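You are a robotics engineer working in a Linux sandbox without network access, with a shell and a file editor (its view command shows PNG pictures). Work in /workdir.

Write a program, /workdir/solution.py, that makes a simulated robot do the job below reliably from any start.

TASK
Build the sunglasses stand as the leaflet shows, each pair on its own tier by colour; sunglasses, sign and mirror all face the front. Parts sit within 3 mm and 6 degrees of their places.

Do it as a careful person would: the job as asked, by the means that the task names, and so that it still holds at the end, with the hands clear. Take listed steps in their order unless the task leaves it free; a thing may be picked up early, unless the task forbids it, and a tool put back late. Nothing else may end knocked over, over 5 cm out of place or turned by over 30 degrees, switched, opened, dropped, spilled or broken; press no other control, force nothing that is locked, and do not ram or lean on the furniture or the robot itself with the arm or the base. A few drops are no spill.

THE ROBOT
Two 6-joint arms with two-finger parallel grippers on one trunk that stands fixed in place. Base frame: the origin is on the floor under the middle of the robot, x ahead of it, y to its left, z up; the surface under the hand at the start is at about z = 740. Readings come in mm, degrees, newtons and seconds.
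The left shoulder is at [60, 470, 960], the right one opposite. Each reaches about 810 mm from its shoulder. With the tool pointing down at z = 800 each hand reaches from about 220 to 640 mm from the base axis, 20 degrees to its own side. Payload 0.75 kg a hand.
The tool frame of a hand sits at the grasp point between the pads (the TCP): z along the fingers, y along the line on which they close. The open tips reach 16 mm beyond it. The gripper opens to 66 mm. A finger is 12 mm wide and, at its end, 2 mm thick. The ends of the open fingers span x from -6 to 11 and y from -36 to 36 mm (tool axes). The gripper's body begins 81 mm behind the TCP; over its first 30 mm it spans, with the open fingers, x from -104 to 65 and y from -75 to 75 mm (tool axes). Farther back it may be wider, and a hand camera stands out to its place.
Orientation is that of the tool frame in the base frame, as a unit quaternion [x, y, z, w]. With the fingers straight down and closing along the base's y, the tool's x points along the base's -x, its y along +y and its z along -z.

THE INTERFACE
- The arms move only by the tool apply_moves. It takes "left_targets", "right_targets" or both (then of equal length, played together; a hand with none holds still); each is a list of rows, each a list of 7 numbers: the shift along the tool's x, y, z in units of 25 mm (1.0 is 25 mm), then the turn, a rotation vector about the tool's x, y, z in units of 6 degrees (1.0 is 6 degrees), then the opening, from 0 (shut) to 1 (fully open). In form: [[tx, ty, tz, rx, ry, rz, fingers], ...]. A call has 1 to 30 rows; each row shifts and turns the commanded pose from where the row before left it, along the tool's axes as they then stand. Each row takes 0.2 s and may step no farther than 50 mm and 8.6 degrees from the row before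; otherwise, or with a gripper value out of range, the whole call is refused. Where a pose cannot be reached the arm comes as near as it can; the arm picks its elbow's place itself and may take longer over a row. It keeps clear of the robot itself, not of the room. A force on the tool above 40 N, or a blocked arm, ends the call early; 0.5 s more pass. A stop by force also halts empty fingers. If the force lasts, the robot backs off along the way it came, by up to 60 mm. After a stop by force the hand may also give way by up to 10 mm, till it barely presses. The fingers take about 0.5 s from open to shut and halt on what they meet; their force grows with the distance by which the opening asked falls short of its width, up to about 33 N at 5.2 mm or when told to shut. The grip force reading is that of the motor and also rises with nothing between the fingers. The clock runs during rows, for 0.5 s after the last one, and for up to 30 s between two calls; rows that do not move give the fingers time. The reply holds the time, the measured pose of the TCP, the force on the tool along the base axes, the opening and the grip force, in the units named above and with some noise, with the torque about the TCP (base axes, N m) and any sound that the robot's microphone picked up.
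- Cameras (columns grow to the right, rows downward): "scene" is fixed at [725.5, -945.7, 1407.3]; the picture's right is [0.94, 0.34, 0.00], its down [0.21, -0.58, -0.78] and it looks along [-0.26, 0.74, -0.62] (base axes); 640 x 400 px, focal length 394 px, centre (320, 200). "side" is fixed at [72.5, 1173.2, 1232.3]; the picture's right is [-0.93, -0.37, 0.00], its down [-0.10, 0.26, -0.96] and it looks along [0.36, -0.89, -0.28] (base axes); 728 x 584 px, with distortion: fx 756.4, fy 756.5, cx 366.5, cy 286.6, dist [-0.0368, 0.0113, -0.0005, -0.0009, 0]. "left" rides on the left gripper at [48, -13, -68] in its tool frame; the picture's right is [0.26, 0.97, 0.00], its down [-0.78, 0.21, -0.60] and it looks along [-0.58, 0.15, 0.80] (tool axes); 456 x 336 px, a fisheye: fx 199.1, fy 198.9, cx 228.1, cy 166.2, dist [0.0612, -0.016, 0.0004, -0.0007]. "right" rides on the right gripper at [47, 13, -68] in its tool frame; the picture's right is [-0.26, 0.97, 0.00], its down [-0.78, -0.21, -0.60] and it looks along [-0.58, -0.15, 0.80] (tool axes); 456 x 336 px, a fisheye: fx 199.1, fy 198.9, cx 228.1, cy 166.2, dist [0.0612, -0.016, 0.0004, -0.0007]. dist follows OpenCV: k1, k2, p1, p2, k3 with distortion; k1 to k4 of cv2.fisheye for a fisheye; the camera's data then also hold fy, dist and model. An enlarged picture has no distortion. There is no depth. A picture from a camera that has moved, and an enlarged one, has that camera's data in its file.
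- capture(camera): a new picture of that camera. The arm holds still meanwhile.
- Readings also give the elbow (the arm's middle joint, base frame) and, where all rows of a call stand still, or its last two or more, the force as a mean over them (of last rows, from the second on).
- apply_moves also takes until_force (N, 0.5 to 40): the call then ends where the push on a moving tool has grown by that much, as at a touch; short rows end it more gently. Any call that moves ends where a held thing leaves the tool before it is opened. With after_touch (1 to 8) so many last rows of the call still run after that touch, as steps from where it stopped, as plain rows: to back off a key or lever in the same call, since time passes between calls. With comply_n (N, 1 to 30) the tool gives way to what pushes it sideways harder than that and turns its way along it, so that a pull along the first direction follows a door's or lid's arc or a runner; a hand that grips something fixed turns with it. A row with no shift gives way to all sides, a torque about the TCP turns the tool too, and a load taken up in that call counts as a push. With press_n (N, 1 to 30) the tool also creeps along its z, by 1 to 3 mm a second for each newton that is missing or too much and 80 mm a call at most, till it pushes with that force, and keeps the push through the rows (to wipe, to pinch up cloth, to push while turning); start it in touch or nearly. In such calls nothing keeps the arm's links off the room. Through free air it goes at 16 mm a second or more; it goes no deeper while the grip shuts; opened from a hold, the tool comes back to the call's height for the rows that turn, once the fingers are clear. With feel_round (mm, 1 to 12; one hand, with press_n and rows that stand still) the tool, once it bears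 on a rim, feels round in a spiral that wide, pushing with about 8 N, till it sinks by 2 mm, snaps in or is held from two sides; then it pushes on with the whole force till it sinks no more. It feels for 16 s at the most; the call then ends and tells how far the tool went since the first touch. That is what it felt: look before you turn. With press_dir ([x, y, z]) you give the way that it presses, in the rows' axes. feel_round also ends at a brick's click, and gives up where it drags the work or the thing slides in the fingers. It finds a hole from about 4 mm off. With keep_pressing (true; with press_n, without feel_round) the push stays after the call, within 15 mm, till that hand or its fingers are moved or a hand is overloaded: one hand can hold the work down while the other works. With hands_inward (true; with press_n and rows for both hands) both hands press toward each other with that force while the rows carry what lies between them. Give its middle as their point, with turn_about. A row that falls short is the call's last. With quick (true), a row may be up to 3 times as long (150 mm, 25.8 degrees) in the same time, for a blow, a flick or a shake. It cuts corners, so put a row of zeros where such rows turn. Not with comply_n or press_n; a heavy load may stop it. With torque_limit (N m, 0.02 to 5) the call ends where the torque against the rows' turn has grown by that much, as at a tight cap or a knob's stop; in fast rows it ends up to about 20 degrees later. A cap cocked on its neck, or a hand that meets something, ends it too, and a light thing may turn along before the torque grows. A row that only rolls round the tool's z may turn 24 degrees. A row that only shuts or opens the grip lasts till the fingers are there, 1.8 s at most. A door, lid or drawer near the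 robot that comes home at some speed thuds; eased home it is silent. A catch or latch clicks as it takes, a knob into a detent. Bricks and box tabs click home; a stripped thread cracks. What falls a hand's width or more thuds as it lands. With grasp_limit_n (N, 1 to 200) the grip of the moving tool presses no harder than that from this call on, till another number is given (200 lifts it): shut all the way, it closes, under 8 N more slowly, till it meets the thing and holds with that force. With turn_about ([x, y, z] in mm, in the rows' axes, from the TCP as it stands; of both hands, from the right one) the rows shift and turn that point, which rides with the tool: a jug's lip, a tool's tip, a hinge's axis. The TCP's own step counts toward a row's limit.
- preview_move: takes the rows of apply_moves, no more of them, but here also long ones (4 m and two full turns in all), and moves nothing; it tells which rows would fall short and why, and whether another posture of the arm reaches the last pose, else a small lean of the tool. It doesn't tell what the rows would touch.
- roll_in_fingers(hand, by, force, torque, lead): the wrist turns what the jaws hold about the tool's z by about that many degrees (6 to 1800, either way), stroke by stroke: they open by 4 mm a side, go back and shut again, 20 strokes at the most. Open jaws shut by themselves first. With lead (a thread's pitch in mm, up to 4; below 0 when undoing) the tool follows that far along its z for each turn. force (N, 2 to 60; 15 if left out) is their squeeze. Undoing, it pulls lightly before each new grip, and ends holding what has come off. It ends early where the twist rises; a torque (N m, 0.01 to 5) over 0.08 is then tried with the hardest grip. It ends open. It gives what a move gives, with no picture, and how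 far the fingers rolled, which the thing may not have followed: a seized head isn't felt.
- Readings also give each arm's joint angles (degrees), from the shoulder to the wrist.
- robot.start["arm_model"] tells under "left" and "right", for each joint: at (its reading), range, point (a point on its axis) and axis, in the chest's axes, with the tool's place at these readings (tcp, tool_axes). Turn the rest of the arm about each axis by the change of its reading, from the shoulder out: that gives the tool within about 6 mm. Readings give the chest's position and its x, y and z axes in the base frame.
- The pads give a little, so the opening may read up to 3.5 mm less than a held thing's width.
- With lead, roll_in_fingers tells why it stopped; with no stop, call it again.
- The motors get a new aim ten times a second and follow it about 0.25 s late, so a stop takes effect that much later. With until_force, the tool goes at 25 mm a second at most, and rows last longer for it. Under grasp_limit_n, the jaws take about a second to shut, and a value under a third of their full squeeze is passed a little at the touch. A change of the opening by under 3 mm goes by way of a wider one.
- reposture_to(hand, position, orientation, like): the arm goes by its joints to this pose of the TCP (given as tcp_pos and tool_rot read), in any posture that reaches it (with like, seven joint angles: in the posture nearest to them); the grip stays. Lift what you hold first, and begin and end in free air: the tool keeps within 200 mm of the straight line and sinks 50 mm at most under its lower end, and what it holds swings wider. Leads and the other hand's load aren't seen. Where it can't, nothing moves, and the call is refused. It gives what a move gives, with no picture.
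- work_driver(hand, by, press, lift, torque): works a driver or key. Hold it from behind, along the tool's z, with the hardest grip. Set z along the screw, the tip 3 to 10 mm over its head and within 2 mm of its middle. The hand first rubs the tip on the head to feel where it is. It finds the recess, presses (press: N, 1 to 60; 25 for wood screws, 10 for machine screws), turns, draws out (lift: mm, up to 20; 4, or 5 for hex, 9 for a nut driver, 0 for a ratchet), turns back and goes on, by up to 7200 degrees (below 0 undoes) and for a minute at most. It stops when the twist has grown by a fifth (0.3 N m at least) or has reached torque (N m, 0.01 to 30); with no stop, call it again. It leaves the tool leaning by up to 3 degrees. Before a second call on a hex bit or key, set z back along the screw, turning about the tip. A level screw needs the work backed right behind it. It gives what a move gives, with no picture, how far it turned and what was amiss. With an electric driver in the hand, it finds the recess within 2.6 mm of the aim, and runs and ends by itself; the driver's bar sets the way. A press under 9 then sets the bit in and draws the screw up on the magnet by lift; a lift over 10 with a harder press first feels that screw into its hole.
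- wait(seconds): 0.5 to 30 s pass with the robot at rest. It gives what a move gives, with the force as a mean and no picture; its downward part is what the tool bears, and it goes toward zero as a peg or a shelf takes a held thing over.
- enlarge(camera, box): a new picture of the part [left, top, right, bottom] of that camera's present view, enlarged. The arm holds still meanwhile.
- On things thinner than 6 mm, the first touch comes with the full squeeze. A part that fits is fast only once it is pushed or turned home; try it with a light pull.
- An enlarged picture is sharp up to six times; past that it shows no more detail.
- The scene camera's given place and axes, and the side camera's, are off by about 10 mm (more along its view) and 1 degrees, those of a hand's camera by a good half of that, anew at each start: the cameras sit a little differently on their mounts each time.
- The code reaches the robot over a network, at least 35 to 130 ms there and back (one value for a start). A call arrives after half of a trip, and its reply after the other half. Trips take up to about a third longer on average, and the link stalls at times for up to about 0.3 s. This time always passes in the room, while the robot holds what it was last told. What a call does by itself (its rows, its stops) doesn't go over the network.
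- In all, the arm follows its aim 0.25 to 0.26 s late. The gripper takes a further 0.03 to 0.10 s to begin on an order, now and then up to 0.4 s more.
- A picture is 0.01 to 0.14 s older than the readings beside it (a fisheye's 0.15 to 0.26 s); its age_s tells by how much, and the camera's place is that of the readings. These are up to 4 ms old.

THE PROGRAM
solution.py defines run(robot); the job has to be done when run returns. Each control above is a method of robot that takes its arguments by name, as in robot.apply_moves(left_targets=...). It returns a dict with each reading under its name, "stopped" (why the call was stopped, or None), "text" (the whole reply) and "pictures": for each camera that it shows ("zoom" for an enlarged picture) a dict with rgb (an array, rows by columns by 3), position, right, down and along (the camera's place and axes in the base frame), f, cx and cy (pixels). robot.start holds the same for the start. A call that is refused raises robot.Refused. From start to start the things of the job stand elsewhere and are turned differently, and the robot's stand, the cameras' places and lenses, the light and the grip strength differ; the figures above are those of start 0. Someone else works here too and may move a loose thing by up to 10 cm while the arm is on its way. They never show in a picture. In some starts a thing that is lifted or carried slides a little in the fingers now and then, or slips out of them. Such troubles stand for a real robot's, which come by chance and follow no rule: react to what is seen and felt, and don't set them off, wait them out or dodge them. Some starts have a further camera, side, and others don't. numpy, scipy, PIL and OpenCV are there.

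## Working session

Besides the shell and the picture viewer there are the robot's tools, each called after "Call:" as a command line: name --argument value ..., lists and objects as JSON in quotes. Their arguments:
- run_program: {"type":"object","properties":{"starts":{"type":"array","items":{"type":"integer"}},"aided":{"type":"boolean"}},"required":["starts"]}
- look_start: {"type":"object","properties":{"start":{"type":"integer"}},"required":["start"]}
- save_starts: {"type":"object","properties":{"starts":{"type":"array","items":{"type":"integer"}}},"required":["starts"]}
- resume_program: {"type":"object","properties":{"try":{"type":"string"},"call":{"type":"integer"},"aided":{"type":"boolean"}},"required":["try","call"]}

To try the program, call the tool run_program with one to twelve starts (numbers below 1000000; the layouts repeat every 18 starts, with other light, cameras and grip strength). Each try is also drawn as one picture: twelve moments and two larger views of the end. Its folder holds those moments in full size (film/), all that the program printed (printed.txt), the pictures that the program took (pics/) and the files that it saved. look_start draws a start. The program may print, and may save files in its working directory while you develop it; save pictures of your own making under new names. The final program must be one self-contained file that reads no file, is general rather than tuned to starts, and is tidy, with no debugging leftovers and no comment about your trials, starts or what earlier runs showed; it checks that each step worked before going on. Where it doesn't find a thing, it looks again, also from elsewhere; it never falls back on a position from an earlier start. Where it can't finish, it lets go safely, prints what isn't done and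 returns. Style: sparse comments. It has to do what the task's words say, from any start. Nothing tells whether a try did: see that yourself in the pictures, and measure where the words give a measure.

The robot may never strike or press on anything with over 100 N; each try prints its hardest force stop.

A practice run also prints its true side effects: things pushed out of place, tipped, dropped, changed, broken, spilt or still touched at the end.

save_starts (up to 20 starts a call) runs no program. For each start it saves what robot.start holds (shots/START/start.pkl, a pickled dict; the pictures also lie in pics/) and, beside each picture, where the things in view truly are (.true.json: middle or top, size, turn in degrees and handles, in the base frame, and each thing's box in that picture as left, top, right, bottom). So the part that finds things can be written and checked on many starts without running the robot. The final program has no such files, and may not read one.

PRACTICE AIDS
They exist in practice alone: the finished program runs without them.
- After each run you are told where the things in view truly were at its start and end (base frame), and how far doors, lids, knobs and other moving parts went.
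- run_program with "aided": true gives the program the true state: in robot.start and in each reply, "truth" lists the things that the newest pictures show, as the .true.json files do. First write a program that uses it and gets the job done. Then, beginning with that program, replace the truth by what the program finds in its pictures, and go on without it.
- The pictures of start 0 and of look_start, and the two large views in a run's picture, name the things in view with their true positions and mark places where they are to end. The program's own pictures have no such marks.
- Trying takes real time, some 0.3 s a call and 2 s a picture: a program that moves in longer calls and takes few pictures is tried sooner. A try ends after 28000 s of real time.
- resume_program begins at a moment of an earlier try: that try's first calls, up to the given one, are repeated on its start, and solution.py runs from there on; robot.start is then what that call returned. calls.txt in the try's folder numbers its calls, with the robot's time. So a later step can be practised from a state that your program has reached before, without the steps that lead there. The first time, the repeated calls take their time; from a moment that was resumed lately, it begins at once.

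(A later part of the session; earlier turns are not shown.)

```bash
cd /workdir; ls; ls src dev; wc -l src/*.py; cat solution.py
```

```text
bak_ctx5
bak_ctx6
bak_ctx7a
bak_ctx7b
bak_ctx8a
dev
pics
runs
shots
solution.py
src
start0
v
dev:
P.pkl
__pycache__
ba.py
bb.py
build.py
cap.py
chk.py
dv.py
ed.py
extra.pkl
extra.py
fake.py
fk.sh
geo.py
gl.py
ident.py
lg.sh
mo.py
mont.py
off.py
p1.py
p2.py
p3.py
p4.py
par.py
r.sh
res.py
res.txt
sum.sh
t1.pkl
t1.py
t2.py
t20.py
t21.py
t22.py
t3.pkl
t3.py
t4.py
t5.py
t6.py
top.py
u1.py
u10.py
u2.py
u3.py
u4.py
u5.py
u6.py
u6b.py
u7.py
u8.py
u9.py
use.sh
vis.py
w1.py
w10.py
w11.py
w12.py
w13.py
w2.py
w3.py
w4.py
w5.py
w6.py
w7.py
w8.py
w9.py
why.py
x1.py
x2.py
x3.py
x4.py
x5.py
x6.py
x7.py

src:
__pycache__
a_geo.py
b_shape.py
c_parts.py
d_vision.py
dbg.py
e_arm.py
f_world.py
g_plan.py
h_cell.py
i_hands.py
i_join.py
j_job.py
   105 src/a_geo.py
   163 src/b_shape.py
   114 src/c_parts.py
   242 src/d_vision.py
    63 src/dbg.py
   224 src/e_arm.py
   238 src/f_world.py
   202 src/g_plan.py
   230 src/h_cell.py
   192 src/i_hands.py
   257 src/i_join.py
   386 src/j_job.py
  2416 total
import os, sys
os.environ['OMP_NUM_THREADS']=os.environ['OPENBLAS_NUM_THREADS']='1'
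sys.path[:0]=['/workdir/src','/workdir/dev']
from j_job import run
```

```bash
cd /workdir; cp solution.py dev/stub.py; cat src/a_geo.py src/b_shape.py src/c_parts.py
```

```text
"""Builds the sunglasses stand with two arms, guided by the hand cameras."""
import itertools

import cv2
import numpy as np
from numpy.linalg import norm
from scipy.spatial import ConvexHull
from scipy.spatial.transform import Rotation

cv2.setNumThreads(1)
RNG = np.random.default_rng(0)
X, Y, Z = np.eye(3)
TABLE = 740.0


class Trouble(Exception):
    """A step that did not work."""


# ---------------------------------------------------------------- geometry (mm and degrees)

def unit(v):
    return np.asarray(v, float) / (norm(v, axis=-1, keepdims=True) + 1e-12)


def rot(v):
    return cv2.Rodrigues(np.radians(np.asarray(v, float)))[0]


def rotvec(R):
    return np.degrees(Rotation.from_matrix(R[..., :3, :3]).as_rotvec())


def spin(axis, angle):
    """Turns about the x, y or z axis (0, 1, 2), one for each angle."""
    a, i, j = np.radians(angle), (axis + 1) % 3, (axis + 2) % 3
    R = np.zeros(np.shape(a) + (3, 3))
    R[..., axis, axis] = 1
    R[..., i, i] = R[..., j, j] = np.cos(a)
    R[..., j, i] = np.sin(a)
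    R[..., i, j] = -R[..., j, i]
    return R


def pose(p=(0, 0, 0), R=np.eye(3)):
    T = np.zeros(np.broadcast_shapes(np.shape(p)[:-1], np.shape(R)[:-2]) + (4, 4))
    T[..., :3, :3], T[..., :3, 3], T[..., 3, 3] = R, p, 1
    return T


def flat(x, y, z, yaw=0):
    return pose((x, y, z), spin(2, yaw))


def inv(T):
    R = np.swapaxes(T[..., :3, :3], -1, -2)
    return pose(-(R @ T[..., :3, 3:])[..., 0], R)


def app(T, points):
    if T.ndim == 2:
        return np.asarray(points, float) @ T[:3, :3].T + T[:3, 3]
    return points @ np.swapaxes(T[..., :3, :3], -1, -2) + T[..., None, :3, 3]


def raised(T, height):
    return pose(np.multiply.outer(height, Z)) @ T


def behind(T, distance):
    return T @ pose(np.multiply.outer(distance, -Z))


def nudge(x):
    return pose(x[:3], rot(x[3:]))


def twist(T):
    return np.r_[T[:3, 3], rotvec(T)]


def adjoint(T):
    """Carries small motions from the frame T to the frame that T is given in."""
    R = T[:3, :3]
    return np.block([[R, np.radians(np.cross(T[:3, 3], R.T).T)], [np.zeros((3, 3)), R]])


def heading(v):
    return np.degrees(np.arctan2(v[..., 1], v[..., 0]))


def ramp(x, a, b):
    return np.clip((x - a) / (b - a), 0, 1)


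def lattice(*axes):
    return np.array(list(itertools.product(*axes)), float)


def about(point, turn):
    """Turns about the upright through a point."""
    return pose(point, spin(2, turn)) @ pose(-np.asarray(point, float))


HALF_TURN = flat(0, 0, 0, 180)
from a_geo import *  #D

# ---------------------------------------------------------------- shapes

OAK, WALNUT, YELLOW, TEAL, PINK, RED, PRINT, BLANK, BLACK, WHITE, GLASS, ANY = range(12)
FIX, COUNTS = [], []  #D


def moved(solids, T):
    normals = solids[..., :3] @ T[:3, :3].T
    return np.dstack([normals, solids[..., 3] + normals @ T[:3, 3]])


class Shape:
    """A thing as edge samples to fit to pictures, spots of known tint, and boxes that hide and obstruct.
    A sample holds its point, direction, two face normals, rounding, tint and weight (below 0 within a face)."""

    def __init__(self, rough=0.14):
        self.rough = rough
        self.edges, self.spots, self.frames, self.halves, self.slack = [], [], [], [], []

    def line(self, a, b, n1, n2, radius, tint, weight=1.0, gap=2.0):
        a, b = np.array(a, float), np.array(b, float)
        n = max(round(norm(b - a) / gap), min(8, 1 + int(norm(b - a) / 0.5)))
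        n = FIX.pop(0) if FIX else n  #D
        COUNTS.append(n)  #D
        for t in (np.arange(n) + 0.5) / n:
            self.edges.append([*(a + t * (b - a)), *unit(b - a), *n1, *n2, radius, tint, weight])
        return self

    def box(self, frame, size, slack=0.3):
        self.frames.append(frame)
        self.halves.append(np.array(size) / 2)
        self.slack.append(np.ones(3) * slack)
        return self

    def patch(self, centre, u, v, normal, tint):
        steps = [np.linspace(-0.75, 0.75, int(np.clip(norm(w) / 4, 1, 7)) + 1) for w in (u, v)]
        self.spots += [[*(centre + i * u + j * v), *normal, tint] for i, j in lattice(*steps)]
        return self

    def block(self, x, y, z0, z1, sx, sy, corner, bevel, tint, plain=True):
        self.box(pose((x, y, (z0 + z1) / 2)), (sx, sy, z1 - z0), 0.25 + 0.3 * np.array([corner, corner, bevel]))
        centre, end = np.array([x, y, 0.0]), max(corner, bevel) + 0.5
        for n, t, depth, width in ((X, Y, sx, sy), (-X, Y, sx, sy), (Y, X, sy, sx), (-Y, X, sy, sx)):
            for z, up in ((z1 - bevel, Z), (z0 + bevel, -Z)):
                mid = centre + n * (depth / 2 - bevel) + Z * z
                self.line(mid - t * (width / 2 - end), mid + t * (width / 2 - end), n, up, bevel, tint)
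            if plain:
                self.patch(centre + n * depth / 2 + Z * (z0 + z1) / 2, t * width / 2, Z * (z1 - z0) / 2, n, tint)
        for z, up in ((z1, Z), (z0, -Z)):
            self.patch(centre + Z * z, X * sx / 2, Y * sy / 2, up, tint)
        for i, j in itertools.product((1, -1), repeat=2):
            foot = centre + [i * (sx / 2 - corner), j * (sy / 2 - corner), 0]
            self.line(foot + Z * (z0 + bevel + 0.5), foot + Z * (z1 - bevel - 0.5), i * X, j * Y, corner, tint)
        return self

    def tenon(self, y, z0, z1, sx, sy, tint, inset=1.3, rise=1.4):
        self.box(pose((0, y, (z0 + z1 - rise) / 2)), (sx, sy, z1 - z0 - rise))
        self.box(pose((0, y, z1 - rise)), (sx - 2 * inset, sy - 2 * inset, 2 * rise))
        ways, half = np.array([X, Y, -X, -Y]), np.array([sx, sy, 0]) / 2
        for n, t in zip(ways, np.roll(ways, -1, 0)):
            slant = unit(rise * n + inset * Z)
            for z, size, faces in ((z0, half, (n, -Z)), (z1 - rise, half, (n, slant)), (z1, half - inset, (slant, Z))):
                mid, reach = y * Y + z * Z + n * size, t * (size - 0.5)
                self.line(mid - reach, mid + reach, *faces, 0, tint, gap=1.5)
            foot = y * Y + (n + t) * half
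            self.line(foot + Z * (z0 + 0.7), foot + Z * (z1 - rise - 0.5), n, t, 0, tint, gap=1.5)
            self.patch(y * Y + n * half + Z * (z0 + z1) / 2, t * half, Z * (z1 - z0) / 2, n, tint)
        return self

    def hole(self, x, y, z, sx, sy, tint, face=Z):
        for n, t, depth, width in ((X, Y, sx, sy), (-X, Y, sx, sy), (Y, X, sy, sx), (-Y, X, sy, sx)):
            mid = np.array([x, y, z]) + n * depth / 2
            self.line(mid - t * (width / 2 - 0.5), mid + t * (width / 2 - 0.5), face, -n, 0, tint, -1.0, 1.2)
        return self

    def loop(self, points, side, face, radius, tint, weight=1.0):
        """A closed edge in an upright plane, between a face and the outer (1) or inner (-1) wall, or printed (0)."""
        along = unit(np.roll(points, -1, 0) - np.roll(points, 1, 0))
        for p, t in zip(points, along):
            self.edges.append([*p, *t, *(side * np.cross(Y, t) if side else face), *face, radius, tint, weight])
        return self

    def rod(self, a, b, thick, high, radius, tint, capped=False):
        a, b = np.array(a, float), np.array(b, float)
        way = unit(b - a)
        side = unit(np.cross(Z, way))
        up = np.cross(way, side)
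        self.box(pose((a + b) / 2, np.c_[way, side, up]), (norm(b - a), thick, high), 0.25 + 0.3 * radius)
        u, v = side * (thick / 2 - radius), up * (high / 2 - radius)
        for i, j in itertools.product((1, -1), repeat=2):
            self.line(a + i * u + j * v, b + i * u + j * v, i * side, j * up, radius, tint)
        self.spots += [[*p, *up, tint] for p in np.linspace(a, b, 2 + int(norm(b - a) / 12)) + up * high / 2]
        end = b - radius * way
        for i in (1, -1) if capped else ():
            self.line(end + i * u - v, end + i * u + v, i * side, way, radius, tint)
            self.line(end + i * v - u, end + i * v + u, i * up, way, radius, tint)
        return self

    def plate(self, points, thick, radius, tint):
        """An upright plate whose outline, less the rounding, runs through these points."""
        centre = points.mean(0)
        for face in (Y, -Y):
            self.loop(points + face * (thick / 2 - radius), 1, face, radius, tint)
            self.spots += [[*p, *face, tint] for p in points[::5] + face * thick / 2]
        corners = abs(points - centre)
        for corner in (corners[np.argmax(corners @ [np.cos(t), 0, np.sin(t)])] for t in np.radians([15, 45, 62, 80])):
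            self.box(pose(centre), 2 * corner + Y * (thick - 2), (0.3, thick / 2 - 1.5, 0.3))
        return self

    def solids(self, grow):
        normals = np.r_[np.eye(3), -np.eye(3)]
        return np.concatenate([moved(np.c_[normals, np.tile(half, 2)][None], frame)
                               for frame, half in zip(self.frames, self.halves + grow)])

    def holds(self, points):
        return (abs(app(inv(self.frames), points)) < self.halves[:, None]).all(2).any(0)

    def rests(self):
        """The poses in which the shape can lie on the plane z = 0 when it is not upright."""
        volumes, poses, downs = self.halves.prod(1), [], [-Z]
        middle = volumes @ self.frames[:, :3, 3] / volumes.sum()
        for down in ConvexHull(self.corners).equations[:, :3]:
            T = pose(R=Rotation.align_vectors(-Z, down)[0].as_matrix()) @ pose(-middle)
            points = app(T, self.corners)
            height = -points[:, 2].min()
            foot = cv2.convexHull(points[points[:, 2] < 0.8 - height, :2].astype(np.float32))
            if cv2.pointPolygonTest(foot, (0, 0), True) > 0.22 * height and (downs @ down).max() < 0.99:
                poses.append(raised(T, height))
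                downs += [down, down * [-1, -1, 1] if self.period == 180 else down]
        return poses

    def done(self, prune=True):
        E, self.frames, self.halves = np.array(self.edges), np.array(self.frames), np.array(self.halves)
        if prune:
            corner = E[:, :3] + (E[:, 6:9] + E[:, 9:12]) * E[:, 12:13]
            a, b = (self.holds(corner + s * 0.6 * (E[:, 6:9] - E[:, 9:12])) for s in (1, -1))
            buried = self.holds(corner + 0.6 * (E[:, 6:9] + E[:, 9:12]))
            foot = buried & b & ~a & (E[:, 11] < -0.99)
            E[foot, :3], E[foot, 9:12], E[foot, 12], E[foot, 14] = corner[foot], Z, 0, 0.3
            self.keep = foot | ~(a | b | buried) | (E[:, 14] < 0)  #D
            E = E[foot | ~(a | b | buried) | (E[:, 14] < 0)]
        self.edges, self.core, self.screen = E, self.solids(-np.array(self.slack)), self.solids(0.7)
        spots = np.array(self.spots)
        self.spots = spots[~self.holds(spots[:, :3] + 0.5 * spots[:, 3:6])]
        self.corners = np.vstack([app(F, h * lattice(*[(-1, 1)] * 3)) for F, h in zip(self.frames, self.halves)])
        self.low, self.high = self.corners.min(0), self.corners.max(0)
        gaps = norm(self.corners[:, None] - self.corners * [-1, -1, 1], axis=2).min(1)
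        self.plain = len(set(self.spots[:, 6])) == 1
        self.period = 180 if gaps.max() < 1 and self.plain else 360
        self.centre, self.radius = (self.low + self.high) / 2, norm(self.high - self.low) / 2
        return self


def oval(x, z, a, b, power, corner=None):
    """Evenly spaced points round an upright superellipse or, with a corner's size, a rounded oblong."""
    t = np.radians(np.arange(0.5, 361))
    half, size = np.array([a, 1, b]), np.array([corner or a, 1, corner or b])
    p = np.c_[np.cos(t), 0 * t, np.sin(t)]
    p = p / norm(p, power, axis=1, keepdims=True) * size + np.sign(p) * (half - size)
    way = np.r_[0, np.cumsum(norm(np.diff(p, axis=0), axis=1))]
    return np.array([np.interp(np.arange(100) / 100 * way[-1], way, v) for v in p.T]).T + [x, 0, z]
from b_shape import *  #D

# ---------------------------------------------------------------- the kit (front along -y, z = 0 where a part rests)


def plinth():
    shape = Shape().block(0, 0, 0, 22, 120, 172, 10, 0.3, BLACK).hole(0, -72, 22, 81, 5.9, ANY)
    return shape.block(0, 26, 22, 36, 24, 48, 2, 0.2, WALNUT).tenon(26, 36, 74, 12, 22, WALNUT).done()


def beam():
    shape = Shape().block(0, 0, 0, 12, 28, 160, 4, 0.3, OAK).block(0, 0, 12, 24, 24, 48, 2, 0.3, OAK)
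    for y in (-65, 65):
        shape.tenon(y, 12, 21.3, 18, 7, OAK)
    return shape.hole(0, 0, 24, 12.9, 22.9, OAK).hole(0, 0, 0, 12.9, 22.9, OAK, -Z).done()


def temple_bar():
    shape = Shape().block(0, 0, 0, 10, 166, 24, 0.8, 0.8, OAK).hole(0, 0, 10, 18.6, 7.6, OAK)
    for x in (-79.5, 79.5):
        shape.block(x, 0, 10, 17, 7, 24, 0.8, 0.8, OAK)
    return shape.hole(0, 0, 0, 18.6, 7.6, OAK, -Z).done()


def grooved_bar():
    shape = Shape().block(0, 0, 0, 10, 120, 24, 0.8, 0.8, WALNUT).hole(0, 0, 10, 18.6, 7.6, WALNUT)
    for y in (-8.8, 8.8):
        shape.block(0, y, 10, 15, 120, 6.4, 0.8, 0.8, WALNUT)
    return shape.hole(0, 0, 0, 18.6, 7.6, WALNUT, -Z).done()


def post():
    shape = Shape().block(0, 0, 0, 54, 24, 48, 2, 0.2, WALNUT).tenon(0, 54, 92, 12, 22, WALNUT)
    return shape.hole(0, 0, 0, 12.9, 22.9, WALNUT, -Z).done()


def cap():
    shape = Shape().block(0, 0, 0, 53.5, 51.7, 37.7, 2.3, 0.1, OAK).hole(0, 0, 53.5, 36.8, 6.8, OAK)
    return shape.hole(0, 0, 0, 12.9, 22.9, OAK, -Z).done()


def sunglasses(half, power, tint, sweep=0.0):
    shape = Shape(0.25).rod((-7, 0, half + 8), (7, 0, half + 8), 6, 8, 1.4, tint)
    for k in (-1, 1):
        rims = [oval(0, 0, 30.7 - inset, half - inset, power) for inset in (1.4, 3.3)]
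        outer, inner = (p + [k * 36.5, 0, half] + sweep * np.outer((k * p[:, 0]).clip(0) * p[:, 2].clip(0), Z + k * X)
                        for p in rims)
        shape.plate(outer, 6, 1.4, tint)
        for face in (Y, -Y):
            shape.loop(inner + 1.6 * face, -1, face, 1.4, tint)
        shape.rod((k * 65, 0, half + 11), (k * 71.8, 0, half + 11), 6, 10, 1.4, tint, True)
        shape.rod((k * 69.5, 3, half + 11), (k * 69.5, 96, half + 11), 3.2, 8, 1.3, tint)
        shape.rod((k * 69.5, 96, half + 11), (k * 69.5, 133, 1.5), 3.2, 8, 1.3, tint, True)
    return shape.done()


def sign():
    shape = Shape().block(0, 0, -10, 28, 80, 5, 0.2, 0.2, RED, False)
    shape.loop(oval(0, 14.5, 37.2, 11.2, 2, 0.1) - 2.6 * Y, 0, -Y, 0, RED, -1)
    for z, tint in ((1.5, RED), (7, WHITE), (22, WHITE), (27, RED)):
        shape.patch(np.array([0, -2.5, z]), 40 * X, 0.1 * Z, -Y, tint)
    for x in (-38.7, 38.7):
        shape.patch(np.array([x, -2.5, 14]), 0.1 * X, 14 * Z, -Y, RED)
    return shape.patch(np.array([0, 2.5, 14]), 40 * X, 14 * Z, Y, RED).done()


def mirror():
    shape = Shape().plate(oval(0, 31, 49, 30, 2, 15), 6.2, 1, WALNUT).box(pose((0, 0, -5)), (36, 6, 10))
    shape.loop(oval(0, 31, 45.3, 26.2, 2, 12) - 3.1 * Y, 0, -Y, 0, WALNUT, -1)
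    shape.spots += [[*p, *Z, WALNUT] for p in np.linspace((-35, 0, 62), (35, 0, 62), 8)]
    for face, tint in ((-Y, GLASS), (Y, WALNUT)):
        shape.patch(31 * Z + 3.1 * face, 40 * X, 24 * Z, face, tint)
    return shape.done()


def holder():
    return Shape().block(0, 0, 0, 18, 110.3, 80, 6, 0.5, WHITE).done()


def leaflet(width=426, height=303, lean=29.7):
    shape, board = Shape(), pose((0, 0, 2), spin(0, -lean))
    up, back = board[:3, 2], board[:3, 1]
    shape.box(board @ pose((0, 2, height / 2)), (width, 4, height)).box(pose((0, 85, 60)), (width, 60, 120))
    rim = app(board, oval(0, height / 2, width / 2, height / 2, 2, 0.1))
    for p, t in zip(rim, unit(np.roll(rim, -1, 0) - np.roll(rim, 1, 0))):
        shape.edges.append([*p, *t, *-back, *-back, 0, ANY, -1])
    shape.patch(app(board, [0, 0, height / 2]), 0.63 * width * X, 0.62 * height * up, -back, PRINT)
    halo = app(board, oval(0, height / 2, width / 2 + 14, height / 2 + 14, 2, 10))
    shape.spots += [[*p, *-back, BLANK] for p in halo[::2] if p[2] > 0]
    return shape.done(False)


SHAPES = {"plinth": plinth(), "beam": beam(), "temple bar": temple_bar(), "grooved bar": grooved_bar(),
          "post": post(), "cap": cap(), "sign": sign(), "mirror": mirror(), "holder": holder(), "leaflet": leaflet(),
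          "yellow sunglasses": sunglasses(21.5, 3.3, YELLOW), "teal sunglasses": sunglasses(20.8, 2, TEAL, 0.005),
          "pink sunglasses": sunglasses(23.2, 2, PINK)}
COUNT = {kind: 3 if kind in ("beam", "temple bar", "grooved bar", "post") else 1 for kind in SHAPES}
HOLDER_TOP = 18.0
TABS = {"sign": np.array([40, 2.5]), "mirror": np.array([18, 3])}
SLOTS = {"sign": pose((0, -25, HOLDER_TOP)), "mirror": pose((0, 25, HOLDER_TOP))}


def leaflet_steps():
    """Each step's part, the earlier step whose part takes it, its place there and how deep it goes in."""
    steps, core, top = [("plinth", 0, (0, 0, 0), 0), ("sign", 0, (0, -72, 22), 10)], 0, np.array([0, 26, 36])
    for colour in ("yellow", "teal", "pink"):
        n = len(steps)
        steps += [("beam", core, top, 38), ("temple bar", n, (0, 65, 12), 9), ("grooved bar", n, (0, -65, 12), 9),
                  (colour + " sunglasses", n + 2, (0, 0, 10), 5), ("post", core, top + 24 * Z, 14)]
        core, top = n + 4, 54 * Z
    return steps + [("cap", core, top, 38), ("mirror", core + 1, (0, 0, 53.5), 10)]


STEPS = leaflet_steps()
```

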